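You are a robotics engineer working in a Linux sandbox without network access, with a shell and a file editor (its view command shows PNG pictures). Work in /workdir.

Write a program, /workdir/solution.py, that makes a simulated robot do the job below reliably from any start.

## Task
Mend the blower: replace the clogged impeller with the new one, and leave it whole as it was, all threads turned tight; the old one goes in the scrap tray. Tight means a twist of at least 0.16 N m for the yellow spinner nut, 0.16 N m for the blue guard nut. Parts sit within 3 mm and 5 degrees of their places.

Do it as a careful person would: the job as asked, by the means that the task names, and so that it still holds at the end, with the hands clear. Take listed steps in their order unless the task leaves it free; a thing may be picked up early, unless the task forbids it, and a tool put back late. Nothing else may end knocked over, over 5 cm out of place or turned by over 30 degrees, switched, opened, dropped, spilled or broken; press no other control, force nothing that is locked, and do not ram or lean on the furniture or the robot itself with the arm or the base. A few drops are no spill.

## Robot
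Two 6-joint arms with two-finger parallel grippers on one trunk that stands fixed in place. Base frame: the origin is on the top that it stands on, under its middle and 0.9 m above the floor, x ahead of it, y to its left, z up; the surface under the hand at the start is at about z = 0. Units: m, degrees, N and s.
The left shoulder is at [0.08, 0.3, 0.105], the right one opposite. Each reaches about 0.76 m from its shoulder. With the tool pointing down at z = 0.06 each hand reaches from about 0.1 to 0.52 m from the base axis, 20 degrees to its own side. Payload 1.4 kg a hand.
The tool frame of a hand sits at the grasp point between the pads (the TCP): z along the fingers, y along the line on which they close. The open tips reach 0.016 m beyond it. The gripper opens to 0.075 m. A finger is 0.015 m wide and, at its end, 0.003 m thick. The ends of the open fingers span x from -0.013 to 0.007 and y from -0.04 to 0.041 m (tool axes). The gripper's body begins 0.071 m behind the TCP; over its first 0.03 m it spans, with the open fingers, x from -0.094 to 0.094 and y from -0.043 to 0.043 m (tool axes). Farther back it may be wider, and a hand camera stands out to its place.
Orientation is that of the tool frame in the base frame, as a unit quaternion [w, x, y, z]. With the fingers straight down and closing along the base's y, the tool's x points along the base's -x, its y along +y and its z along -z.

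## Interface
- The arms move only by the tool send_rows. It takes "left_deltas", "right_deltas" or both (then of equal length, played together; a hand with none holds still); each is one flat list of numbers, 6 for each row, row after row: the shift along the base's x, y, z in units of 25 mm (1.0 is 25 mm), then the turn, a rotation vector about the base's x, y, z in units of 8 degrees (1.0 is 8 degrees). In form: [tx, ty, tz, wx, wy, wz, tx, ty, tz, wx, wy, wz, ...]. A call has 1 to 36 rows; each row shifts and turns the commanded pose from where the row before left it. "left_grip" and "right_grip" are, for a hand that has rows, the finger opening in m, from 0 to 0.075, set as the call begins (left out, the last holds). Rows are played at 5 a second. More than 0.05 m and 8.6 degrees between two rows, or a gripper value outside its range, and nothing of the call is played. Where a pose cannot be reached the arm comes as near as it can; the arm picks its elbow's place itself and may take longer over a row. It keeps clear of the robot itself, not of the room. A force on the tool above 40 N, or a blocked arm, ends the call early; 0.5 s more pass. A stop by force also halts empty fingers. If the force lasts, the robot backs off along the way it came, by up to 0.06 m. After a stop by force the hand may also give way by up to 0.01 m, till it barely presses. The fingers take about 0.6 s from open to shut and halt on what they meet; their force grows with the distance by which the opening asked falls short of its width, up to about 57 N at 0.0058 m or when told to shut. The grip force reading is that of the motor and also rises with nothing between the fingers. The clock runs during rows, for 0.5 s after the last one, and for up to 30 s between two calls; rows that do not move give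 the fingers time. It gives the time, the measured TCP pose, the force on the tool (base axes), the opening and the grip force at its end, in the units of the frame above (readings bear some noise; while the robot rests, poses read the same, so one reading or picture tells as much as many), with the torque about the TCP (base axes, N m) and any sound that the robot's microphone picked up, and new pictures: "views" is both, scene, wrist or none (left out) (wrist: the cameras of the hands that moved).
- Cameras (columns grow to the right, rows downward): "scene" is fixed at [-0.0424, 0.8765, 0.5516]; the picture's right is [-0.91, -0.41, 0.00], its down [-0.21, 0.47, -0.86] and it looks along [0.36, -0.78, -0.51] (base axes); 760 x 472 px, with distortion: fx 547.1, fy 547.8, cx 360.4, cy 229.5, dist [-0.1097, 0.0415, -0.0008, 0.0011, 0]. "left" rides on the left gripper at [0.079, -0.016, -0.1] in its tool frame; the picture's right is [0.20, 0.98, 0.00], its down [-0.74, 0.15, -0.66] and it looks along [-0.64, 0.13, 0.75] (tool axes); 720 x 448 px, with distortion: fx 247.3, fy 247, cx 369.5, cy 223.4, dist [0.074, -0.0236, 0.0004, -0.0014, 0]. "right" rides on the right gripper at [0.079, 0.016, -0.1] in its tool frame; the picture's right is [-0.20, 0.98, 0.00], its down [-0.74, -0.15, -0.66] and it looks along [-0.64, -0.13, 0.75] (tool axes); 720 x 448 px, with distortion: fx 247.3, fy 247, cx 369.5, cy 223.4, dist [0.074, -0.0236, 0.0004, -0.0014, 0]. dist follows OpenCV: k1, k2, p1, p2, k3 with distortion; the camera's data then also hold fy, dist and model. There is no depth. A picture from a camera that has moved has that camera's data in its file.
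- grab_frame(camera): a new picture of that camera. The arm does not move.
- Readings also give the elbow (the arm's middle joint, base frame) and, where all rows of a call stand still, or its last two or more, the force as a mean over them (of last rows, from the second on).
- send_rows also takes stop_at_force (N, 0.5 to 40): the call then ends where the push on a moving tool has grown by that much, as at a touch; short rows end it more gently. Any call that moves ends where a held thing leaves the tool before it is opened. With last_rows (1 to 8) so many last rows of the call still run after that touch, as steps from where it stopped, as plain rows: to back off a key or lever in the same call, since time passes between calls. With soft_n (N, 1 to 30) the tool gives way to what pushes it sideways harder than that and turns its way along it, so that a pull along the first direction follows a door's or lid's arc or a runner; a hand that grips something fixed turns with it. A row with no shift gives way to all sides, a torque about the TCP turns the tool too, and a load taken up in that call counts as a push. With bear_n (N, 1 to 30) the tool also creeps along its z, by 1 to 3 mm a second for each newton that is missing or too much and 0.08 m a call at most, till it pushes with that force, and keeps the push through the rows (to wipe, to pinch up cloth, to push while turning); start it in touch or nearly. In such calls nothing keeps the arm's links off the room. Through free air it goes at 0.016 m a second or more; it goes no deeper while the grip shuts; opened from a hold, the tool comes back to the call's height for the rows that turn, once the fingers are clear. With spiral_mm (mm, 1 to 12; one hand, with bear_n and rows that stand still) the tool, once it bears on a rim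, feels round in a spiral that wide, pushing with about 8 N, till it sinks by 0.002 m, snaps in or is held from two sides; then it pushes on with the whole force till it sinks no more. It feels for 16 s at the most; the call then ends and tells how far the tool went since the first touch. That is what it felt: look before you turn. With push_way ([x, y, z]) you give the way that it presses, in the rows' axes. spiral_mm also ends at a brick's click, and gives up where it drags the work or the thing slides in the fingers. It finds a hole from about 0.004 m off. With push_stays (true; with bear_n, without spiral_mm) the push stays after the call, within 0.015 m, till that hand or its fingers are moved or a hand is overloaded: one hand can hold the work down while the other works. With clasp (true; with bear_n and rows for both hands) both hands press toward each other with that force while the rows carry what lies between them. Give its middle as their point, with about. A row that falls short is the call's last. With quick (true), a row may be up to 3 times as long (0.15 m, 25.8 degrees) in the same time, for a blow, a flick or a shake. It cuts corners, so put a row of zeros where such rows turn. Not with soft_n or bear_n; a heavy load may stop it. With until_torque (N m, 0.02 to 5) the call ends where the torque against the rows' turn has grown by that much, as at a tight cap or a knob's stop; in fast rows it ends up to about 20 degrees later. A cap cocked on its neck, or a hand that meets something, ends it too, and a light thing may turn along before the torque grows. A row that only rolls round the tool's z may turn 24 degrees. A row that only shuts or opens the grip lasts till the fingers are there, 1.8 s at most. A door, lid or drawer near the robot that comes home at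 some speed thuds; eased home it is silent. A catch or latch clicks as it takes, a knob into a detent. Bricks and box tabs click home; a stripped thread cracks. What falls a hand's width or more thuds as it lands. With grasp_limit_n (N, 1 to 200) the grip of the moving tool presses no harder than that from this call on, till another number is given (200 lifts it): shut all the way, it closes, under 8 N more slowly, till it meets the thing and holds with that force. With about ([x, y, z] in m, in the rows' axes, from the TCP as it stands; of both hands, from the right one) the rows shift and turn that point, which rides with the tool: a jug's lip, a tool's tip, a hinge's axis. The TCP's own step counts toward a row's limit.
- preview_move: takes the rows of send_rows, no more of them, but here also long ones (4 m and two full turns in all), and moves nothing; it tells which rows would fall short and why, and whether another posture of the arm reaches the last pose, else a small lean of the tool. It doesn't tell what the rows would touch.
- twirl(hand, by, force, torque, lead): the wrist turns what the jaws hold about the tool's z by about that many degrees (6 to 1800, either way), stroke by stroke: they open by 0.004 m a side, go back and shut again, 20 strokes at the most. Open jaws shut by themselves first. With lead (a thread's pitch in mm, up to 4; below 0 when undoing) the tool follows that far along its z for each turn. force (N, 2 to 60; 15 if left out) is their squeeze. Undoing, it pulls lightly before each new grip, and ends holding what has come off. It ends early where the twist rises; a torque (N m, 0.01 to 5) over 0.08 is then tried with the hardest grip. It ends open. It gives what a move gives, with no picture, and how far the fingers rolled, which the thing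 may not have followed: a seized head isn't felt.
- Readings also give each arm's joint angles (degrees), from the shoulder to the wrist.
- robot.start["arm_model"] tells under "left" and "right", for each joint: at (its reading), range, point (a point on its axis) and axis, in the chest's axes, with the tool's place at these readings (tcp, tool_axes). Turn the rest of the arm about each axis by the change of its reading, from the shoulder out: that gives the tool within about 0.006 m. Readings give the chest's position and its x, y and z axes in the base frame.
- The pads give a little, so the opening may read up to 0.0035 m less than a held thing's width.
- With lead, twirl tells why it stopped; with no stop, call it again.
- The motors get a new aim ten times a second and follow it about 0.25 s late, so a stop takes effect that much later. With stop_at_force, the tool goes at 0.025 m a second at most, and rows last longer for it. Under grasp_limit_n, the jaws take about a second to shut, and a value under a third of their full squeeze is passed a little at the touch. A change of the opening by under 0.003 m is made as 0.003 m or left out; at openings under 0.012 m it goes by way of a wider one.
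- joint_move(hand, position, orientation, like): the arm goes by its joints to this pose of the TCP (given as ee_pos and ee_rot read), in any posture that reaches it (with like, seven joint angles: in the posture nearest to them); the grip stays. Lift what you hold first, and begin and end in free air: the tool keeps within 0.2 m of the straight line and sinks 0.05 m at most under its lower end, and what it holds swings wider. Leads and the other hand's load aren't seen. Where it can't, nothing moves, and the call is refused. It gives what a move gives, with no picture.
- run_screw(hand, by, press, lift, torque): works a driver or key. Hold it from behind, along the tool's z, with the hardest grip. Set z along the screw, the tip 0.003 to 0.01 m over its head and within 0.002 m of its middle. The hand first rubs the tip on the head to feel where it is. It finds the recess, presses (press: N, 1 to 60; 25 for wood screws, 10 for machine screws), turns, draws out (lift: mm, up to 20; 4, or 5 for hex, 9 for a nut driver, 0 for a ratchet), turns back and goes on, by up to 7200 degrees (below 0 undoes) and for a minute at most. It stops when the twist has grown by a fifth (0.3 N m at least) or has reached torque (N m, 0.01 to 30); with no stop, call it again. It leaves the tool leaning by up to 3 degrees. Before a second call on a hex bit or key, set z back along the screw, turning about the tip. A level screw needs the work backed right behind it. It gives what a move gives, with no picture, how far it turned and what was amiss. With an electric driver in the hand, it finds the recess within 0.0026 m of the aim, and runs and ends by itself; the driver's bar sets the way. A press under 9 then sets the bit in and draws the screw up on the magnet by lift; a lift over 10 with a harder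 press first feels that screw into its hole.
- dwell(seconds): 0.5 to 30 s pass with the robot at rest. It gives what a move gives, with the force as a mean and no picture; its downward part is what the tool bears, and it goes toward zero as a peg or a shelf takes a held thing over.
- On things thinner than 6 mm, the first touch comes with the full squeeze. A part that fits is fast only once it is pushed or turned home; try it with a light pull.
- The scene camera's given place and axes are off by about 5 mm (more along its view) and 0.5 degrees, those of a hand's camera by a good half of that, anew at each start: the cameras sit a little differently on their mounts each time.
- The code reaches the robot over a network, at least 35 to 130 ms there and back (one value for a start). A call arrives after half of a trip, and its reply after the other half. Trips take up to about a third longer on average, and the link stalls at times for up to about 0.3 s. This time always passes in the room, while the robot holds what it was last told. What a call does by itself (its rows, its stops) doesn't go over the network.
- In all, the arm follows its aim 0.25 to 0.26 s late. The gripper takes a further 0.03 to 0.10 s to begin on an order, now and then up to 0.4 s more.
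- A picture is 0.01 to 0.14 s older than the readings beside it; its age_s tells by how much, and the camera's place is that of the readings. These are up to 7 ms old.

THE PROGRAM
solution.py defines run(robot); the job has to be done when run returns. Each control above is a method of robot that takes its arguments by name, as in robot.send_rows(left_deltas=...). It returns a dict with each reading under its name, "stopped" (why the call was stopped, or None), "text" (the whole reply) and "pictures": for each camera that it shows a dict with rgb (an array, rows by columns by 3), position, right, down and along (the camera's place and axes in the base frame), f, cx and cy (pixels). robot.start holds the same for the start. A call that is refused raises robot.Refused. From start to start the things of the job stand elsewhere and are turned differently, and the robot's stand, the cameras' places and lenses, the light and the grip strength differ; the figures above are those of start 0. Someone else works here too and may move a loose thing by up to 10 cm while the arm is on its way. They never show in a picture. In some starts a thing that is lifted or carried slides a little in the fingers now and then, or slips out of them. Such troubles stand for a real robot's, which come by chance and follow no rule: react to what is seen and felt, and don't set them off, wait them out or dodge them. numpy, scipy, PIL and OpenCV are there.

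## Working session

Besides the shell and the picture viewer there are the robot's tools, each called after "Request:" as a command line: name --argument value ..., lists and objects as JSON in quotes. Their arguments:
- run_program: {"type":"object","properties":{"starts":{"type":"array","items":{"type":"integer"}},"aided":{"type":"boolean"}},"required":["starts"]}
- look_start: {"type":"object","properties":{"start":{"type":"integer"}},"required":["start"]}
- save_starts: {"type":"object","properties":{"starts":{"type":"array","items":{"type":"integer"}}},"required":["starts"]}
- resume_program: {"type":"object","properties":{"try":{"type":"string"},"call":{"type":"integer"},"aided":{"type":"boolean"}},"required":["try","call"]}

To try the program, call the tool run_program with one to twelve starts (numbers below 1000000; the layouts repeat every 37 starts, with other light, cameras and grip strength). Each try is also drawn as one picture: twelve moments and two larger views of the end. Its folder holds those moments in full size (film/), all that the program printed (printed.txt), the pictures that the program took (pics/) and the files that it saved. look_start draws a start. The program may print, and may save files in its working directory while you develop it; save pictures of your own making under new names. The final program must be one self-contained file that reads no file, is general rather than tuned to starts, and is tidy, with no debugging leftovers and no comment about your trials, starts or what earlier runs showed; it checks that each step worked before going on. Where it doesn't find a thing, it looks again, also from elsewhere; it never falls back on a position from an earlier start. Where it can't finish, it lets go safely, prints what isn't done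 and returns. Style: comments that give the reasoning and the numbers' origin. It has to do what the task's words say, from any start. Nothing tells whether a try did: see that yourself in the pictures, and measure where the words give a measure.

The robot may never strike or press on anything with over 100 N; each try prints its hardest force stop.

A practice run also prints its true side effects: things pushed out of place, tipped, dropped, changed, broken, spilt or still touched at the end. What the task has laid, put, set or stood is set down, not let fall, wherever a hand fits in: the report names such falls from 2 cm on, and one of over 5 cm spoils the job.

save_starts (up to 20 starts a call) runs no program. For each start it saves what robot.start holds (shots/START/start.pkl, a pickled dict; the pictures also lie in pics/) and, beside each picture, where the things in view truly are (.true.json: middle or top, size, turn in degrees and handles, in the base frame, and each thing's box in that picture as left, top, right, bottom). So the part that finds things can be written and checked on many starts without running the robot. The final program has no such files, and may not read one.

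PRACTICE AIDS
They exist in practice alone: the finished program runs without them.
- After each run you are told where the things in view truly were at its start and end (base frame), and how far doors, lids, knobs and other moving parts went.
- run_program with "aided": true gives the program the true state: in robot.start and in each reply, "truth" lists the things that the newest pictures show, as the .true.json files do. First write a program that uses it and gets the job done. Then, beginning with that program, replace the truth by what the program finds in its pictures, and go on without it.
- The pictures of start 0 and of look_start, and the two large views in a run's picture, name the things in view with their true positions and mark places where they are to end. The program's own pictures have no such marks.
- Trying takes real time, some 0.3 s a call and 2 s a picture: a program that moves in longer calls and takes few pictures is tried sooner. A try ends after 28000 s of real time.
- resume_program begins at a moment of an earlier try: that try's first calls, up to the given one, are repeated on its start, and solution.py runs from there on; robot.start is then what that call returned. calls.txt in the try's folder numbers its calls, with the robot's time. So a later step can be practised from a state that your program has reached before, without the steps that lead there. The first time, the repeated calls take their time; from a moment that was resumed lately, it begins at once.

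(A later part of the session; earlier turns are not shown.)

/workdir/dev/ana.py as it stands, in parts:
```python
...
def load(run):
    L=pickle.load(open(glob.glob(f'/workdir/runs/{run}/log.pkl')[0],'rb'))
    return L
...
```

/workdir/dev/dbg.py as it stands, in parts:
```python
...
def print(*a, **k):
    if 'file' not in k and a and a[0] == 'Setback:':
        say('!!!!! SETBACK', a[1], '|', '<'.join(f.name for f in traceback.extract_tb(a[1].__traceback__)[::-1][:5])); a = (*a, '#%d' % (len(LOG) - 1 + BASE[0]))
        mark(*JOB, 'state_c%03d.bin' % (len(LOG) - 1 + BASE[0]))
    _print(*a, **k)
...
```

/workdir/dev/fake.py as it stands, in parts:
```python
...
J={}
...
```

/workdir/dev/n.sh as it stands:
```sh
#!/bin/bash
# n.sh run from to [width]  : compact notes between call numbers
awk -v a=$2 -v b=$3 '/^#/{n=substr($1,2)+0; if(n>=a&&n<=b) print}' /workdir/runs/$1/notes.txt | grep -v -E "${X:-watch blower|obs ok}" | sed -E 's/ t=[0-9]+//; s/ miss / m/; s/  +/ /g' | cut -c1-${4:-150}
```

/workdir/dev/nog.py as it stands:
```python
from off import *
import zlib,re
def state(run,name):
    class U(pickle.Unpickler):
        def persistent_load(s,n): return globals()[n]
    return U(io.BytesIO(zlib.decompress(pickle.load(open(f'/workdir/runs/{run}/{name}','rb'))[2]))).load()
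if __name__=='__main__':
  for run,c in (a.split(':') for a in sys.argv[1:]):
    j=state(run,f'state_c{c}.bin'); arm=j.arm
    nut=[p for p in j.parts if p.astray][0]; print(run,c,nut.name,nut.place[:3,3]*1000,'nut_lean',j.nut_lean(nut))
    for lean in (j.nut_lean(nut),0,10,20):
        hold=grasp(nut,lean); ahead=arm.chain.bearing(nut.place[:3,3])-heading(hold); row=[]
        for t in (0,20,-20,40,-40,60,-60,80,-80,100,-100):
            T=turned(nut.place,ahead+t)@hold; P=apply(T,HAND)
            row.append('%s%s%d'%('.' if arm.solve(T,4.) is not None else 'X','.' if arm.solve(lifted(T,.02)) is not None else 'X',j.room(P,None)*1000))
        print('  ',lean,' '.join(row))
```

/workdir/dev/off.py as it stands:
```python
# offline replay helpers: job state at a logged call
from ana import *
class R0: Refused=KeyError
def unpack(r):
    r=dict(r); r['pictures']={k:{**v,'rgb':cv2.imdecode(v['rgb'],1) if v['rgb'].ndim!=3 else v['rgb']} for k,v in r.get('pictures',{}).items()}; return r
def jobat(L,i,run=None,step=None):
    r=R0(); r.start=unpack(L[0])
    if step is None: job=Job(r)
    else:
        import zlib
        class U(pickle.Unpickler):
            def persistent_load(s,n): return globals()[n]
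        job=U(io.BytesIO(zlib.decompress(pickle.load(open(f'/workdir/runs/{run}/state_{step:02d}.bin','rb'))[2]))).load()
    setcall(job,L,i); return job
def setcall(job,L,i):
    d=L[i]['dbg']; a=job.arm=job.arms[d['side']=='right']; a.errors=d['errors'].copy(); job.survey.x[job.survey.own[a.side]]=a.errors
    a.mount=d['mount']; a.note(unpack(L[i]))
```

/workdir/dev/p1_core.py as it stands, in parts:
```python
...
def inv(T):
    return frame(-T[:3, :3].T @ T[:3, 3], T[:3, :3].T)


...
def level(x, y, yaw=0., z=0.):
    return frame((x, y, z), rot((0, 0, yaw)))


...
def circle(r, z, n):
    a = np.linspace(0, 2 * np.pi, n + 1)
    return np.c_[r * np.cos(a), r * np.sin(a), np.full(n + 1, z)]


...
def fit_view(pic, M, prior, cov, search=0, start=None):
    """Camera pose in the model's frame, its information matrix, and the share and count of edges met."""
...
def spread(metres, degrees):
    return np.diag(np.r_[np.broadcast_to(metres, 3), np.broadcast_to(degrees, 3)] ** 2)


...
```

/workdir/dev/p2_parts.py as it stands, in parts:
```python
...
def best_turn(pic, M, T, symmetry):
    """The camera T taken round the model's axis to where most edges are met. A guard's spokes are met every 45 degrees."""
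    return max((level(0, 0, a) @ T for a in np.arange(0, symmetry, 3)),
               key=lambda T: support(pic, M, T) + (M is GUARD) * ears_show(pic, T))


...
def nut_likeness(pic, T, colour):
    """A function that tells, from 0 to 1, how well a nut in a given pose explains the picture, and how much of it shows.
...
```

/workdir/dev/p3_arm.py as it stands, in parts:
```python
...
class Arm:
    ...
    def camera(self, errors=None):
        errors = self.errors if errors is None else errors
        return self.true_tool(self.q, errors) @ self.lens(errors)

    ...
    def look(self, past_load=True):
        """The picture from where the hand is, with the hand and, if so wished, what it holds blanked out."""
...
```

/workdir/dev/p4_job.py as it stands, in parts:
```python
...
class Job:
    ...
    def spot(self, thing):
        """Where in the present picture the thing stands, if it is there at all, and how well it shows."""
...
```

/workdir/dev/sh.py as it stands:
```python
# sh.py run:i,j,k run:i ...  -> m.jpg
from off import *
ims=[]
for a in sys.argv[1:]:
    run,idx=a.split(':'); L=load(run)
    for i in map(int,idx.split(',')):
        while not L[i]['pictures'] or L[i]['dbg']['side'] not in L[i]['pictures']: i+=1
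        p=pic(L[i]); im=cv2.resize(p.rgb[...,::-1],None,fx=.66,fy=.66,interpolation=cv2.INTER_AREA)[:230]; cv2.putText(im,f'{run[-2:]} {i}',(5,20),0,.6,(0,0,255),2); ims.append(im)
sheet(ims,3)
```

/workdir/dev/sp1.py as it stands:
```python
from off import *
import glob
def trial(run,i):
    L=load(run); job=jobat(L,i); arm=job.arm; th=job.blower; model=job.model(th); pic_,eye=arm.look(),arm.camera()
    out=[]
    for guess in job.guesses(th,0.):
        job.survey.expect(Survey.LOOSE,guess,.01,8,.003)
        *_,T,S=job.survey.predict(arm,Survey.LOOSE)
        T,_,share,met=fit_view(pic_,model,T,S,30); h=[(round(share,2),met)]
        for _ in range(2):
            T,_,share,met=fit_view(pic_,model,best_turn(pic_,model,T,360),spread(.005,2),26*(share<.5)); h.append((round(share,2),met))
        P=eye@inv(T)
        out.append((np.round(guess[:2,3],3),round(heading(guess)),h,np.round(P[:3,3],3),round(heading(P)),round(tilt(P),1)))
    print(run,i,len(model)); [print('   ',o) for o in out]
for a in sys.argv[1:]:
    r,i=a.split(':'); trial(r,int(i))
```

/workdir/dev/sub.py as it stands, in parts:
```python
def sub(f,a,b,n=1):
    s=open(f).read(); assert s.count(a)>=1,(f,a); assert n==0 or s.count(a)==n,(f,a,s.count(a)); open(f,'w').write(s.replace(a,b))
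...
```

View /workdir/dev/m.jpg

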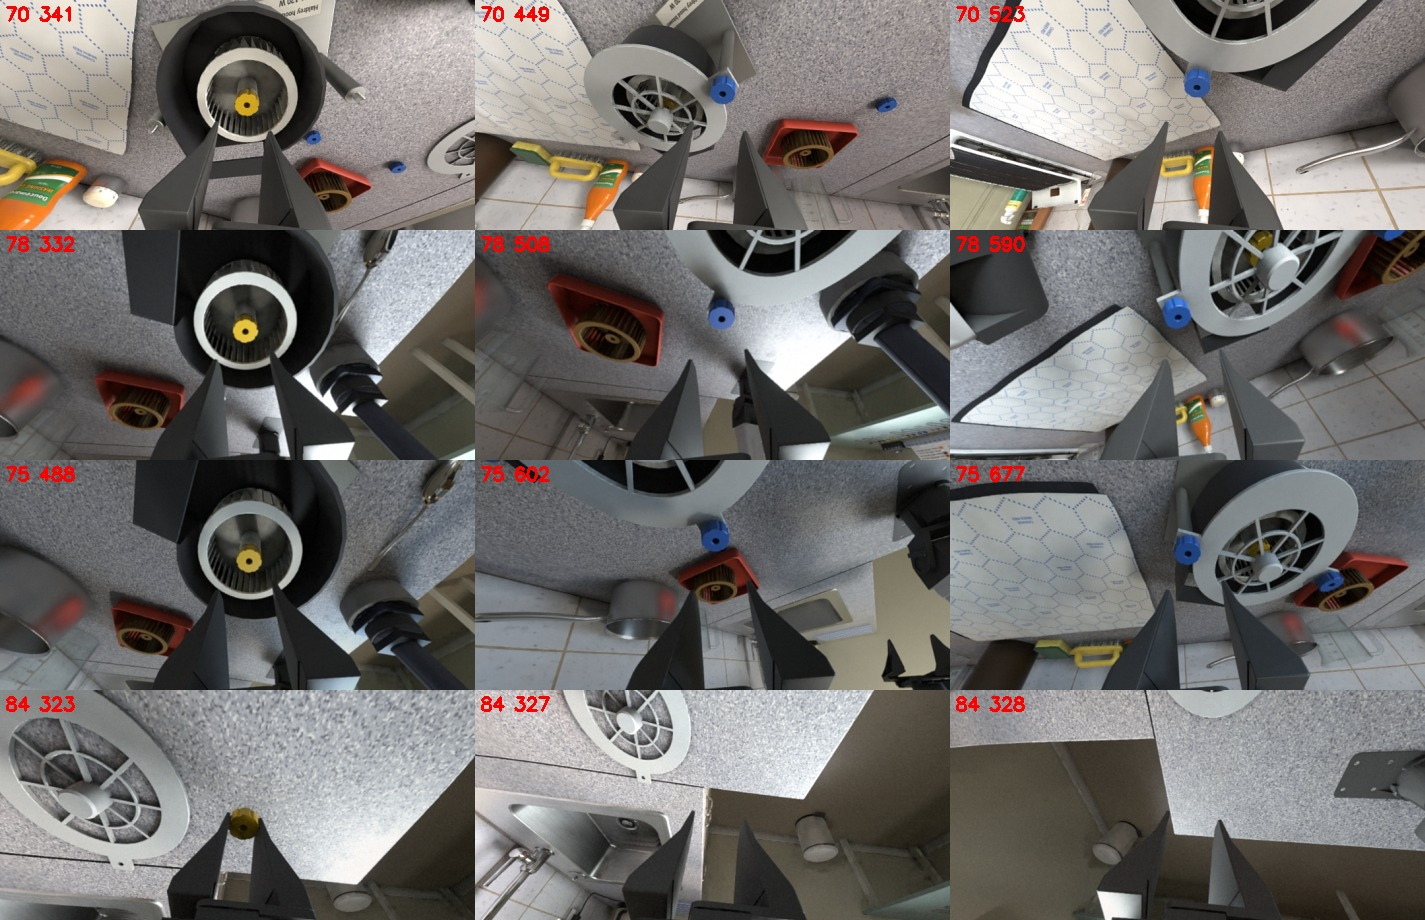

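```bash
cd /workdir/dev; cat maps2.py; for d in ../runs/03[67]_start*; do echo -n "${d##*start}: "; grep -a -E '^#[0-9]+ t=[0-9]+ put_down<park' $d/notes.txt | head -4 | sed -E 's/.*park [lr] \[([-0-9]+)\.[0-9] ([-0-9]+)\.[0-9].*/(\1,\2)/' | tr '\n' ' '; echo; done
```

```text
from nog import *
import glob
from multiprocessing import Pool
def draw(run):
    j=state(run,'state_02.bin'); arm=j.arm
    pr=open(f'/workdir/runs/{run}/notes.txt').read()
    j.guard_spot=next(j.free_spots(j.guard,grasp(j.guard,10)),None)
    new=[]
    for p in (*j.blue,j.guard,j.yellow):
        lean=j.nut_lean(p) if p.model is NUT else next(j.leans(p,(j.seat(p),.025)))
        p.fitted=False; arm.load=p
        p.place=next(j.free_spots(p,grasp(p,lean)),None); arm.load=None
        if p.place is None: print(run,'no room',p.name); continue
        j.shunned+=np.linalg.norm(GRID-p.place[:2,3],axis=2)<.05
        new.append(p.place)
    im=np.where(j.bare[...,None],255,90).astype(np.uint8).repeat(3,2)
    for t in j.things():
        for x,y,r in t.footprint: cv2.circle(im,cell(apply(j.place(t),(x,y,0))),int(r/CELL),(0,0,255) if t.model is NUT else (0,150,0),1)
    for a in j.arms: cv2.circle(im,cell([*a.foot,0]),17,(255,0,0),1)
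    for P in new: cv2.line(im,cell(P[:3,3]),cell(apply(P,(.085,0,0))),(0,0,255),2)
    for m in re.finditer(r'put_down<park [lr] \[([-\d.]+) ([-\d.]+) ([-\d.]+)\] y(-?\d+) l(\d+)',pr):
        x,y,z,yaw,l=map(float,m.groups()); p=np.array([x,y,0])/1000
        cv2.circle(im,cell(p),3,(255,100,0),-1)
    im=np.ascontiguousarray(im[::-1,::-1].transpose(1,0,2)); c=int(300-j.arm.foot[1]/CELL)
    im=im[50:,max(0,c-170):c+170]
    cv2.putText(im,run[-8:],(2,14),0,.5,(0,255,255),1)
    print(run,[np.round(P[:2,3],2).tolist() for P in new])
    return im
ims=Pool(4).map(draw,sys.argv[1:])
while len(ims)%4: ims.append(ims[0]*0)
cv2.imwrite('m.jpg',np.vstack([np.hstack(ims[i:i+4]) for i in range(0,len(ims),4)]))
297: (331,334) (258,307) (178,577) (351,261) 
299: (287,304) (330,646) (206,546) (351,306) 
300: (116,-46) (448,-190) (43,-503) (178,44) 
302: (144,-10) (106,-73) (42,-503) (187,44) 
306: (217,-13) (77,-595) (127,-101) (8,-593) 
311: (116,-38) (430,-228) (34,-595) (475,-182) 
316: (80,-594) (305,50) (172,-10) (8,-594) 
320: (403,-128) (385,-225) (26,-595) (404,-54) 
323: (187,565) (116,590) (287,312) (261,582) 
328: (314,279) (80,592) (215,558) (307,351) 
330: (369,-224) (368,-54) (35,-538) (413,-161) 
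332: (144,-10) (189,45) (35,-531) (126,55) 
370: (322,290) (294,495) (180,576) (260,316) 
372: (152,-18) (113,-82) (33,-575) (214,17) 
375: (386,-217) (432,-161) (81,-595) (99,72) 
377: (286,450) (305,324) (180,577) (360,261) 
378: (349,-218) (422,-146) (80,-656) (430,-73) 
379: (305,323) (258,277) (171,583) (313,556) 
382: (296,484) (18,583) (177,575) (269,297) 
383: (341,235) (330,314) (194,567) (358,171) 
384: (322,278) (287,341) (231,591) (88,583) 
395: (314,280) (269,332) (260,603) (126,520) 
396: (151,-10) (132,-83) (33,-566) (411,-224) 
400: (420,-224) (467,-172) (89,-502) (125,0) 
```

```bash
cd /workdir/dev; python3 maps2.py 037_start384 037_start382 036_start328 036_start323 036_start316 036_start306 037_start378 037_start395; python3 -c "
import cv2; im=cv2.imread('m.jpg'); print(im.shape)"
```

```text
037_start382 [[0.3, 0.49], [0.02, 0.59], [0.18, 0.58], [0.27, 0.3]]
037_start384 [[0.32, 0.28], [0.29, 0.34], [0.23, 0.59], [0.09, 0.59]]
036_start306 [[0.22, -0.01], [0.08, -0.59], [0.13, -0.11], [0.01, -0.59]]
036_start323 [[0.19, 0.57], [0.12, 0.59], [0.29, 0.32], [0.26, 0.59]]
036_start316 [[0.08, -0.59], [0.01, -0.59], [0.18, 0.0], [0.32, 0.05]]
037_start378 [[0.35, -0.22], [0.41, -0.18], [0.08, -0.66], [0.42, -0.11]]
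037_start395 [[0.32, 0.28], [0.27, 0.33], [0.26, 0.6], [0.14, 0.53]]
036_start328 [[0.32, 0.32], [0.08, 0.59], [0.22, 0.56], [0.26, 0.28]]
(540, 1360, 3)
```

View /workdir/dev/m.jpg

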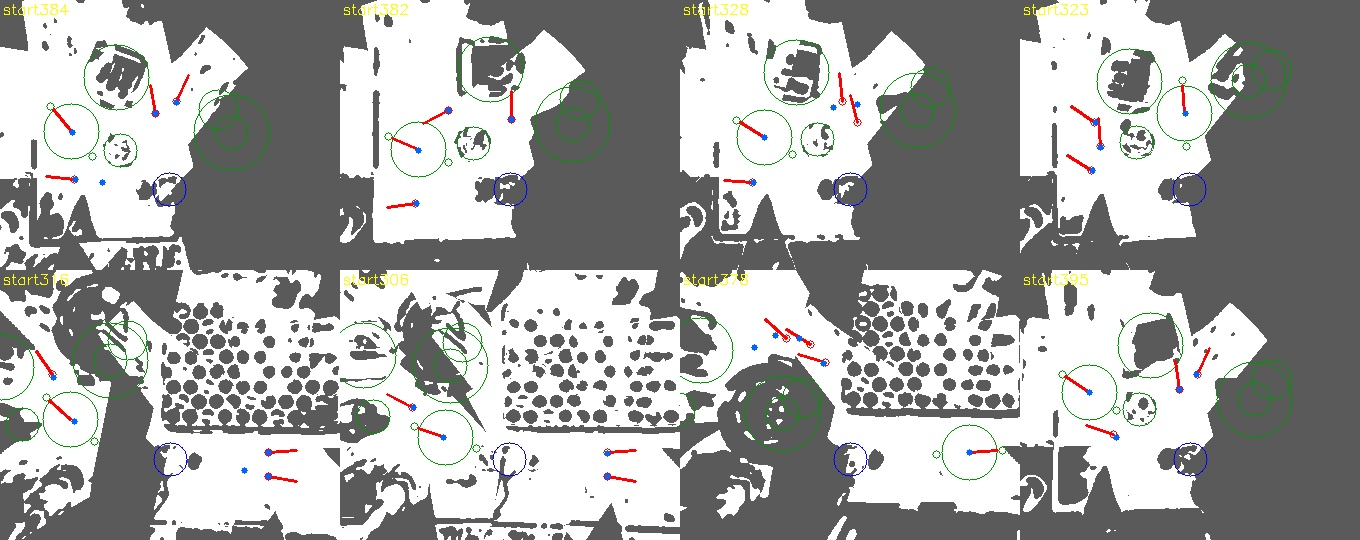

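```bash
cd /workdir/dev; ./n.sh 037_start378 366 392 150 | grep -v -E 'settle|lower<' | head -34; for d in ../runs/03[02467]_start*; do grep -a -B1 'SETBACK.*left the fingers' $d/notes.txt | grep -a -v '^--' | sed -E 's/ t=[0-9]+//; s/miss.*w[0-9.]+//; s/!!!!! SETBACK the//; s/left the fingers.*//; s/\((left|right) hand.*//' | paste - - | sed "s/^/${d##*start} /" | cut -c1-170; done
```

```text
#366 let_go<slide_on r [194.7 -95.6 153.9] y55 l5 m[-0.4 1.0 0.4 0.3 -0.0 0.3] F [-0.6 -1.9 -1.7] Mz 0.03 w41.8 
#367 let_go<slide_on r [195.6 -97.2 193.4] y55 l12 m[0.5 -0.6 -0.2 0.2 0.0 0.4] F [0.5 1.2 0.7] Mz 0.01 w41.8 P 
#367 ===== 10 screw the first guard nut on tight
#368 travel<approach r [350.1 -216.7 200.7] y36 l15 m[-1.3 -0.1 0.7 -0.2 0.2 0.6] F [-2.4 -0.5 -1.8] Mz -0.05 w41.8 
#369 travel<approach r [351.2 -218.0 71.2] y37 l10 m[-0.2 -1.3 -0.1 -0.1 0.3 0.9] F [0.5 0.3 1.0] Mz 0.01 w41.8 P 
#369 obs FAIL share 0.09 n 4 [-10.7 -0.3 -0.0 0.0 0.0 -0.0] [351.4 -216.7 76.3 -2.2]
#369 spot blue nut [316.4 -201.4 -0.0] 33.00 
#369 watch blue nut True 
#369 !!!!! SETBACK there is no way to grip the blue nut | choose<approach<take<screw_on<<lambda>
#370 back_off<<module> r [350.8 -217.4 71.0] y37 l10 m[-0.6 -0.7 -0.3 -0.2 0.3 0.9] F [-0.1 0.1 0.5] Mz 0.01 w41.8 
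#371 back_off<<module> r [350.9 -217.0 200.4] y37 l15 m[0.2 0.4 0.4 -0.0 -0.1 0.4] F [-2.1 -0.7 -1.6] Mz 0.02 w41.8 
#372 travel<inspect r [318.0 -201.8 200.4] y22 l12 m[1.2 -0.8 0.4 -0.1 0.0 0.6] F [1.2 0.1 1.2] Mz 0.01 w41.8 
#373 travel<inspect r [316.2 -201.7 78.5] y22 l0 m[-0.6 -0.8 0.8 0.1 0.2 0.7] F [-0.1 -0.2 -0.1] Mz -0.02 w41.8 P 
#373 astray blue nut [302.7 -197.7 0.0 0.0 0.0] 0.55 
#374 travel<inspect r [316.5 -202.8 200.8] y22 l12 m[0.3 -1.1 0.8 -0.1 0.1 0.5] F [-1.9 -0.4 -2.3] Mz 0.00 w41.8 
#375 travel<inspect r [316.9 -202.1 199.6] y101 l12 m[0.1 -1.2 -0.4 -0.2 0.0 0.2] F [0.7 0.4 0.0] Mz -0.02 w41.8 
#376 travel<inspect r [317.7 -202.5 118.5] y102 l0 m[0.9 -1.5 0.7 -0.1 0.1 0.5] F [-2.2 -0.4 0.1] Mz 0.00 w41.8 P 
#376 astray blue nut [303.8 -199.0 0.0 0.0 0.0] 0.77 
#377 travel<pick_up r [318.5 -203.3 201.0] y102 l12 m[0.8 -0.8 1.0 -0.3 0.2 0.3] F [-0.1 0.1 -1.3] Mz 0.03 w41.8 
#378 travel<pick_up r [301.5 -198.7 199.3] y-30 l24 m[0.2 -1.6 -0.7 -0.2 -0.2 0.9] F [1.2 0.1 0.1] Mz -0.02 w41.8 
#379 travel<pick_up r [301.8 -198.0 76.7] y-37 l32 m[0.4 -0.9 0.7 0.3 -0.5 0.3] F [-2.6 -0.1 -0.1] Mz 0.00 w33.6 P 
#379 astray follow True [301.0 -196.6 -0.2 0.0 0.0] 
#380 pick_up<retrieve r [299.2 -197.0 75.2] y-37 l36 m[0.7 -2.3 -0.5 0.3 -0.4 0.3] F [-2.7 -0.4 0.0] Mz 0.00 w33.6 
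#382 creep<pick_up r [298.1 -194.1 38.8] y-37 l38 m[-0.4 0.6 1.1 0.1 0.2 0.1] F [-0.8 -0.4 0.4] Mz 0.01 w33.6 
#383 likeness<follow r [297.9 -193.5 39.5] y-37 l38 m[-0.6 1.3 1.8 0.1 0.2 0.1] F [-0.2 -0.3 0.5] Mz -0.03 w33.6 P 
#383 astray follow True [300.9 -195.5 -0.3 0.0 0.0] 
#384 pick_up<retrieve r [298.0 -193.1 38.6] y-37 l38 m[-0.4 0.5 0.9 -0.0 0.2 0.3] F [-0.4 0.7 0.7] Mz 0.01 w33.6 
#386 creep<pick_up r [298.3 -193.4 22.4] y-37 l38 m[-0.0 0.2 0.8 -0.0 0.2 0.2] F [-0.6 -0.4 0.7] Mz -0.04 w33.6 
#387 pick_up<retrieve r [298.4 -193.4 15.7] y-37 l38 m[0.1 0.2 0.1 -0.0 0.2 0.2] F [0.8 -0.3 1.1] Mz 0.01 w33.6 
#388 pick_up<retrieve r [297.7 -193.0 15.5] y-37 l38 m[-0.7 0.6 -0.1 -0.1 0.4 0.2] F [1.7 -0.3 0.1] Mz 0.02 w24.2 
#389 lift<pick_up r [298.1 -192.2 40.6] y-37 l38 m[-0.3 1.4 -0.1 0.0 0.1 0.2] F [0.1 -0.4 -1.7] Mz -0.01 w24.2 P 
#389 held share 0.30 n 9 [-0.0 -1.7 -1.2 0.7 0.0 0.0] to seat [84.1 -196.0 -95.7 -0.4 -0.3 146.3] tilt 0.3 
#390 travel<free_spot r [298.8 -191.3 198.7] y-31 l24 m[0.7 1.0 -1.3 0.1 0.1 0.0] F [-1.2 -0.4 -1.6] Mz 0.01 w24.2 
#391 travel<free_spot r [136.4 -512.2 198.8] y-70 l13 m[1.4 0.8 -1.2 0.1 -0.1 0.5] F [0.3 -0.2 1.4] Mz -0.04 w24.2 P 
87 #225 travel<line_up l [238.0 378.1 195.3] y64 l21   heard: thud | stopped in row 6 	#225  new impeller 
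95 #90 travel<park r [18.5 -592.6 55.7] y-98 l5  P stopped in row 7 	#90  blue nut 
316 #354 travel<line_up r [79.6 -594.8 185.6] y-86 l25   stopped in row 6 	#354  blue nut 
316 #378 travel<park r [79.6 -537.4 155.0] y-85 l8  P heard: thud | stopped in row 3 	#378  blue nut 
332 #204 lift<pick r [284.1 -110.1 117.9] y-20 l20   stopped in row 3 	#204  clogged impeller 
332 #348 travel<line_up r [36.6 -527.7 198.5] y-96 l12   stopped in row 6 	#348  guard 
332 #361 lift<pick_up r [36.4 -529.9 43.2] y-96 l1  P stopped in row 3 	#361  guard 
375 #297 lift<pick r [105.3 73.7 37.5] y103 l0  P stopped in row 3 	#297  yellow nut 
375 #313 travel<free_spot r [103.4 75.3 198.9] y98 l18   heard: thud | stopped in row 6 	#313  yellow nut 
384 #203 lift<pick l [229.3 114.7 108.2] y-68 l20   stopped in row 3 	#203  clogged impeller 
384 #242 travel<line_up l [178.7 441.5 180.7] y90 l22   stopped in row 5 	#242  new impeller 
384 #324 travel<line_up l [88.7 588.2 200.3] y84 l13   heard: thud, thud, thud | stopped in row 6 	#324  yellow nut 
```

```bash
cd /workdir/dev; grep -a -c crack ../runs/03[0-7]_start*/notes.txt | grep -v ':0'; grep -a -H -E 'SETBACK.*(impeller|guard)' ../runs/0[23]*_start*/notes.txt | grep -a -v -E 'left the fingers' | sed -E 's#../runs/##; s#/notes.txt:# #; s/ t=[0-9]+ !!!!! SETBACK//; s/\|.*//' | awk '{k=$1; $2=""; if($0!=p) print; p=$0}' | cut -c1-110 | tail -40; cat h_slip.py
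```

```text
022_start20  the guard did not come to rest where it should
022_start21  practice drop clogged impeller
022_start21  the clogged impeller is nowhere to be seen
026_start22  practice drop guard
026_start35  practice drop clogged impeller
026_start35  the clogged impeller is nowhere to be seen
031_start39  the clogged impeller did not come to rest where it should
031_start43  practice drop clogged impeller
031_start43  the clogged impeller is nowhere to be seen
031_start44  practice drop guard
031_start46  practice drop guard
031_start49  practice drop guard
031_start50  practice drop guard
031_start50  practice drop new impeller
031_start50  practice drop guard
031_start50  the guard does not go on
032_start85  the guard did not come to rest where it should
032_start89  the guard did not come to rest where it should
032_start89  there is no room on the counter for the guard
035_start187  practice drop guard
035_start191  practice drop guard
035_start196  practice drop guard
035_start196  practice drop new impeller
035_start198  practice drop guard
035_start198  the fingers missed the guard
035_start202  practice drop clogged impeller
035_start209  practice drop guard
035_start209  practice drop clogged impeller
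035_start209  the clogged impeller is nowhere to be seen
035_start209  the clogged impeller cannot be put upright
035_start209  the clogged impeller is nowhere to be seen
035_start215  practice drop clogged impeller
035_start215  practice drop guard
036_start332  the guard did not come to rest where it should
037_start375  the new impeller has to be gripped anew

# practice hook: lets carried parts fall on the way so as to exercise the recovery
RNG = np.random.default_rng()
SLIP = dict(left=None, seen=set())
CHANCE = {2: .1, 3: .1, 4: .35, 5: .3, 6: .25, 7: .6, 8: .5, 9: .7, 10: .5, 11: .5}
_send = Arm.send
def send(arm, angles, grip=None, **k):
    names = [f.name for f in traceback.extract_stack()]
    if arm.load and not arm.load.fitted and ('travel' in names or 'lift' in names) and len(angles):
        key = JOB[1]
        if key not in SLIP['seen']:
            SLIP['seen'].add(key); SLIP['left'] = RNG.uniform(.03, .13) if RNG.random() < CHANCE[key] else None
        if SLIP['left'] is not None:
            P = np.array([arm.pose(q)[:3, 3] for q in [arm.aim] + list(angles)])
            way = np.cumsum(np.linalg.norm(np.diff(P, axis=0), axis=1))
            if way[-1] < SLIP['left']: SLIP['left'] -= way[-1]
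            else:
                n = int(np.abs(way - SLIP['left']).argmin()); SLIP['left'] = None; part = arm.load
                _send(arm, angles[:n + 1]); arm.load = None; _send(arm, angles[n + 1:n + 2], grip=.034, still=2); _send(arm, [], grip=0., still=6, look=True)
                say('DROP', part.name, 'from', v1(arm.pose()[:3, 3] * 1000), [(t['centre'], t.get('tilt')) for t in arm.reply.get('truth', []) if part.name.split()[0].replace('guard', 'inlet') in t['name'] and 'centre' in t])
                part.lose(); raise Setback('practice drop ' + part.name)
    return _send(arm, angles, grip, **k)
Arm.send = send

COUNT = {}
_back = Job.back_off
def back_off(j):
    COUNT[JOB[1]] = COUNT.get(JOB[1], 0) + 1
    if COUNT[JOB[1]] > 3: raise SystemError('enough')
    _back(j)
Job.back_off = back_off
```

```bash
cd /workdir/dev; for r in 022_start21 026_start35 031_start43 035_start209; do echo $r; grep -a -A7 'DROP clogged' ../runs/$r/notes.txt | grep -a -v back_off | sed -E 's/ t=[0-9]+//; s/miss.*w[0-9.]+//' | cut -c1-150; ls ../runs/$r | grep state_c | tr '\n' ' '; echo; done
```

```text
022_start21
#275 DROP clogged impeller from [344.3 102.8 200.9] [([0.339, 0.119, 0.03], 180)]
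#275 !!!!! SETBACK practice drop clogged impeller | send<swing<travel<scrap_old<attempt
#278 travel<search r [301.3 45.9 199.2] y55 l21  P 
#278      astray clogged impeller None 
#278      watch clogged impeller False 
#279 travel<search r [301.9 42.5 199.2] y134 l17  P 
state_c094.bin state_c131.bin state_c140.bin state_c275.bin state_c304.bin state_c333.bin state_c362.bin state_c391.bin state_c420.bin state_c449.bin 
026_start35
#207 DROP clogged impeller from [314.0 136.8 199.7] [([0.317, 0.104, 0.101], 47)]
#207 !!!!! SETBACK practice drop clogged impeller | send<swing<travel<scrap_old<attempt
#210 travel<search l [313.6 139.7 199.7] y-32 l13  P 
#210      astray clogged impeller None 0.00 
#210      watch clogged impeller False 
#211 travel<search l [312.6 139.8 200.0] y47 l12  P 
state_c207.bin state_c235.bin state_c263.bin state_c291.bin state_c319.bin state_c347.bin state_c375.bin 
031_start43
#294 DROP clogged impeller from [302.2 -88.5 204.6] [([0.285, -0.147, 0.102], 55)]
#294 !!!!! SETBACK practice drop clogged impeller | send<swing<travel<scrap_old<attempt
#297 travel<search r [302.3 -89.0 200.1] y41 l15  P 
#297      astray clogged impeller None 0.00 
#297      watch clogged impeller False 
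#298 travel<search r [301.9 -89.6 198.8] y120 l12  P 
state_c063.bin state_c294.bin state_c322.bin state_c351.bin state_c380.bin 
035_start209
#257 DROP clogged impeller from [216.8 -4.3 207.0] [([0.19, -0.053, 0.138], 43)]
#257 !!!!! SETBACK practice drop clogged impeller | send<swing<travel<scrap_old<attempt
#260 travel<search r [216.5 -3.6 200.3] y62 l15  P 
#260      astray clogged impeller None 0.00 
#260      watch clogged impeller False 
#261 travel<search r [216.0 -3.1 199.6] y142 l13  P 
state_c139.bin state_c207.bin state_c257.bin state_c300.bin state_c335.bin state_c377.bin 
```

```bash
cd /workdir/dev; python3 sh.py 026_start35:210,211,212 031_start43:297,298,299 035_start209:260,261,262 022_start21:278,279,280
```

```text
(no output)
```

View /workdir/dev/m.jpg

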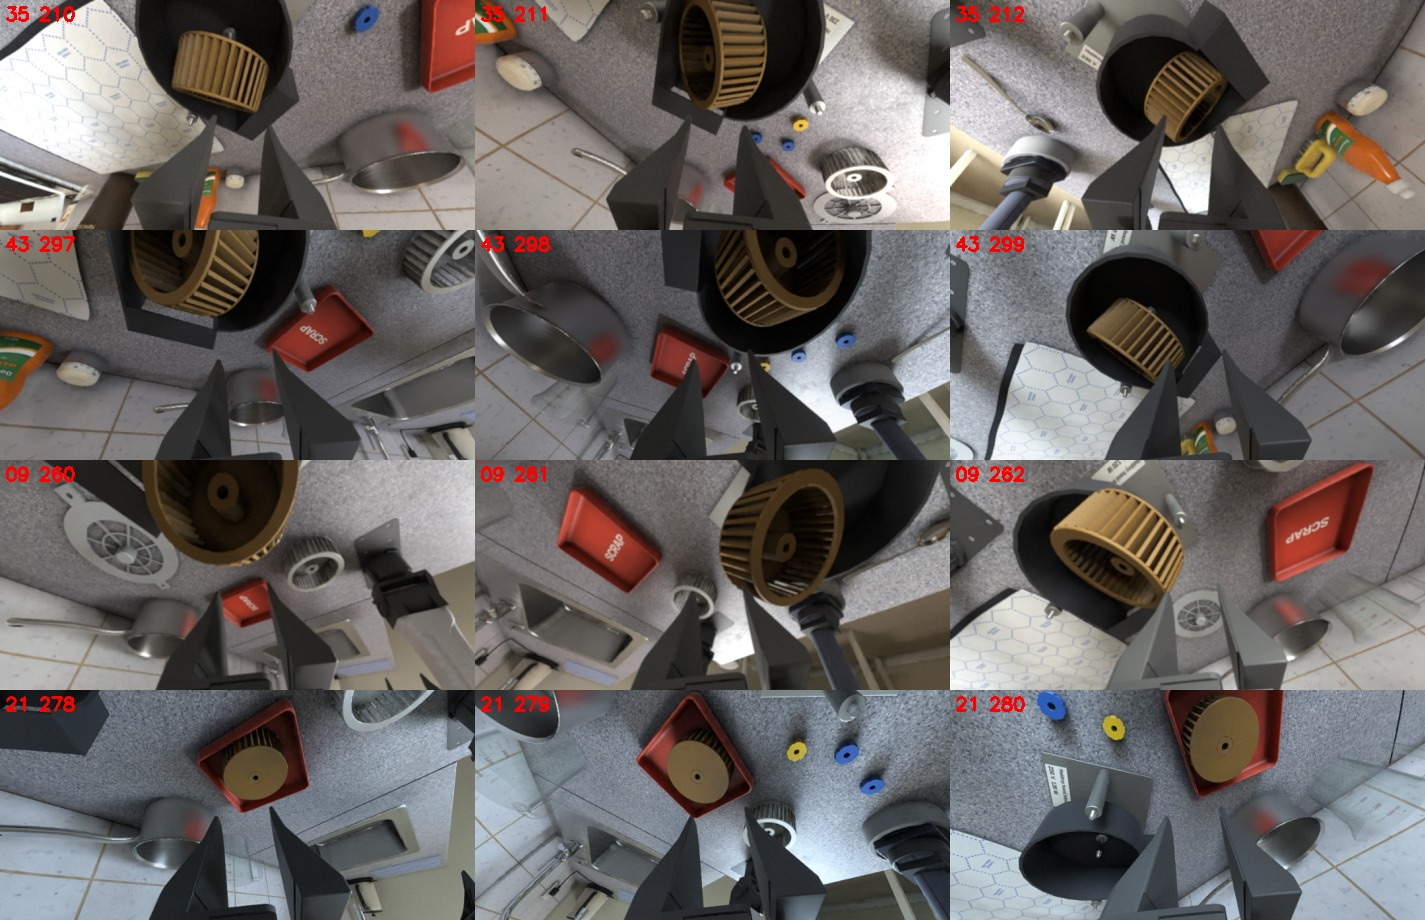

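```bash
cd /workdir/dev; mkdir -p bak6; cp p?_*.py bak6/; cp ../solution.py bak6/dbg_037.py; cat p1_core.py p2_parts.py p3_arm.py p4_job.py > ../solution.py; cd ..; python3 -m py_compile solution.py && wc solution.py; python3 -m pyflakes solution.py 2>&1 | head; grep -n -E 'open\(|pickle|truth|imwrite|import |print\(|sleep' solution.py; grep -n -i -E '#.*(trial|start [0-9]|earlier run|layout|debug|todo|practice)' solution.py; awk 'length>135{print FILENAME":"NR": "length}' solution.py; python3 - <<'E'
import ast,re
src=open('/workdir/solution.py').read(); t=ast.parse(src)
names=[n.name for n in ast.walk(t) if isinstance(n,(ast.FunctionDef,ast.ClassDef))]
names+=[x.id for n in t.body if isinstance(n,ast.Assign) for g in n.targets for x in ast.walk(g) if isinstance(x,ast.Name)]
names+=list({n.attr for n in ast.walk(t) if isinstance(n,ast.Attribute) and isinstance(n.ctx,ast.Store)})
print('used once only:',[n for n in names if len(re.findall(r'\b'+n+r'\b',src))<2])
E
cat dev/fake.py | head -40
```

```text
  1969  13147 100814 solution.py
python3.13: No module named pyflakes
11:from contextlib import suppress
13:import cv2
14:import numpy as np
15:from scipy.spatial.distance import cdist
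16:from scipy.spatial.transform import Rotation
1948:                print('Setback:', why)
1959:                print('Setback:', why)
1966:        print('Done:', steps.pop(0)[0])
1969:        print('Not done:', '; '.join(what for what, _ in steps))
solution.py:1688: 137
used once only: []
# dry run against a kinematic stand-in with stubbed vision, to catch plain errors and planning failures
import sys,pickle,numpy as np,importlib.util,os,time,cv2,traceback
sys.path.insert(0,'/workdir/dev'); from lay import things
os.makedirs('/tmp/fk',exist_ok=True); os.chdir('/tmp/fk')
sp=importlib.util.spec_from_file_location('s','/workdir/solution.py'); m=importlib.util.module_from_spec(sp); sys.modules['s']=m; sp.loader.exec_module(m)
J={}
class Fake:
    class Refused(Exception): pass
    def __init__(s,n):
        s.start=pickle.load(open(f'/workdir/shots/{n}/start.pkl','rb'))
        for p in s.start['pictures'].values(): p['rgb']=p['rgb'][:8,:8].copy()
        s.r=dict(s.start); s.T={}; s.C={}; s.M={}; s.t=0; s.q={}; s.pics=0; s.low=1
        for h in('left','right'):
            s.T[h]=m.frame(s.r[h+'_ee_pos'],m.Rotation.from_quat(np.roll(s.r[h+'_ee_rot'],-1)).as_matrix()); s.C[h]=m.Chain(s.r['arm_model'][h],np.array(s.r['chest position'])); s.M[h]=m.inv(s.T[h])@m.Picture(s.r['pictures'][h]).T; s.q[h]=s.C[h].ik(s.T[h])
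    def send_rows(s,**k):
        r=dict(s.r); r['pictures']={}; r['stopped']=None; r['text']=''; job=J['job']
        for h in('left','right'):
            if h+'_deltas' not in k: continue
            R=np.reshape(k[h+'_deltas'],(-1,6))*([.025]*3+[8]*3); assert 1<=len(R)<=36; s.t+=len(R)*.2+.6; f=3 if k.get('quick') else 1
            if 'until_torque' in k and [p for p in job.parts if p.fitted and p.rise<0]: R=R[:4]
            for d in R:
                assert m.norm(d[:3])<.05*f and m.norm(d[3:])<8.6*f,d
                s.T[h]=m.nudge(s.T[h],d); q=s.C[h].ik(s.T[h],s.q[h]); s.q[h]=s.q[h] if q is None else q
            T=s.T[h].copy(); a=job.arm; r[h+'_wrist_force']=[0,0,0]; r[h+'_moment']=[0,0,0]
            if h+'_grip' in k: r[h+'_gripper_width']=max(k[h+'_grip'],.024)
            if a.load and a.side==h and not a.load.fitted and 'lower' in [f.name for f in traceback.extract_stack()]:
                P=T@m.GRIP@a.held; on=m.norm(P[:2,3]-job.blower.place[:2,3])<.11
                z=(a.load.entry-.001 if a.load.model is m.NUT else a.load.seat[2,3]) if on else 0
                pen=max(0,z-P[2,3]); T[2,3]+=pen; r[h+'_wrist_force']=[0,0,pen*2500]
            nut=[p for p in job.parts if p.fitted and p.rise<0]
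            if nut:
                r[h+'_moment']=[0,0,.5]
                if 'until_torque' in k: r['stopped']='torque'; s.T[h]=T
            q=s.q[h]=s.C[h].ik(T,s.q[h]) if s.C[h].ik(T,s.q[h]) is not None else s.C[h].ik(T); r[h+'_ee_pos']=T[:3,3].tolist(); r[h+'_ee_rot']=np.roll(m.Rotation.from_matrix(T[:3,:3]).as_quat(),1).tolist(); r[h+'_joint angles']=np.insert(q,2,0).tolist()
            if 'views' in k: s.pics+=1; c=T@s.M[h]; r['pictures'][h]={**s.start['pictures'][h],'position':c[:3,3],'right':c[:3,0],'down':c[:3,1],'along':c[:3,2]}
        r['clock']=s.t; s.r=r; return r
def go(n):
    TT=things(n); tt={t['name']:t for t in TT if 'centre' in t}; lv=lambda n:m.level(*tt[n]['centre'][:2],tt[n]['yaw'])
    G=m.GRID; bare=((G[...,0]>-.075)&(np.abs(G[...,1])<.69)&(G[...,0]<.54)).astype(np.uint8)
    for t in TT:
```

```bash
cd /workdir/dev; sed -n 1686,1689p ../solution.py; awk 'length>130{print NR": "$0}' ../solution.py
```

```text
        def seen(grip):     # the grip in the blower's frame
            T0, J = jacobian(lambda x: nudge(grip, x) @ eye, np.zeros(6), [1e-5] * 3 + [.01] * 3)
            return fit_view(arm.look(), model, T0, J @ spread([.001, .001, .003], [1., 1., .5]) @ J.T + spread(.0001, .03))[0] @ inv(eye)

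483:     rims = np.array([circle(r, z, 20) for r, z in ((.0126, .004), (.0126, .016), (.0074, 0), (.0074, .004), (.003, 0), (.003, .016))])
1011:                 T, _, share, met = fit_view(pic, model, best_turn(pic, model, T, thing.symmetry), spread(.005, 2), 26 * (share < .5))
1688:             return fit_view(arm.look(), model, T0, J @ spread([.001, .001, .003], [1., 1., .5]) @ J.T + spread(.0001, .03))[0] @ inv(eye)
```

```bash
cd /workdir/dev; python3 - <<'E'
from sub import *
sub('p4_job.py',"""            return fit_view(arm.look(), model, T0, J @ spread([.001, .001, .003], [1., 1., .5]) @ J.T + spread(.0001, .03))[0] @ inv(eye)
""","""            cov = J @ spread([.001, .001, .003], [1., 1., .5]) @ J.T + spread(.0001, .03)
            return fit_view(arm.look(), model, T0, cov)[0] @ inv(eye)
""")
sub('p4_job.py',"""                T, _, share, met = fit_view(pic, model, best_turn(pic, model, T, thing.symmetry), spread(.005, 2), 26 * (share < .5))
""","""                T = best_turn(pic, model, T, thing.symmetry)
                T, _, share, met = fit_view(pic, model, T, spread(.005, 2), 26 * (share < .5))
""")
sub('p2_parts.py',"""    rims = np.array([circle(r, z, 20) for r, z in ((.0126, .004), (.0126, .016), (.0074, 0), (.0074, .004), (.003, 0), (.003, .016))])
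""","""    rims = (.0126, .004), (.0126, .016), (.0074, 0), (.0074, .004), (.003, 0), (.003, .016)     # of wheel, collar and bore
    rims = np.array([circle(r, z, 20) for r, z in rims])
""")
E
./mk.sh -; timeout 200 python3 fake.py 27 2>&1 | tail -2; python3 sp1.py 036_start323:3 | head -2 | cut -c1-200; python3 - <<'E'
from off import *
L=load('036_start323'); j=jobat(L,3); print(j.spot(j.blower)[1])
f=nut_likeness(j.arm.look(),j.arm.camera(),'blue'); print(f(level(.41,.215,0,.1205)))
E
cat p1_core.py p2_parts.py p3_arm.py p4_job.py > ../solution.py; python3 -m py_compile ../solution.py; tail -12 ../solution.py; md5sum ../solution.py
```

```text
27 ended at step 12 835.1999999999991
   cpu 8 sim 835 calls 446 pics 166 spots []
036_start323 3 901
    (array([0.37, 0.13]), 60, [(np.float64(0.78), 287), (np.float64(0.8), 311), (np.float64(0.8), 310)], array([ 0.37,  0.13, -0.01]), -115, np.float64(4.6))
310
(np.float64(0.1701503867848172), np.float64(0.9991408934707904))
            except self.failures as why:
                print('Setback:', why)


def run(robot):
    job = Job(robot)
    steps = job.steps()
    while steps and job.attempt(steps[0][1]):
        print('Done:', steps.pop(0)[0])
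    if steps:
        job.give_up()
        print('Not done:', '; '.join(what for what, _ in steps))
45b14eed9d8d1b65754542d0517ecd80  ../solution.py
```

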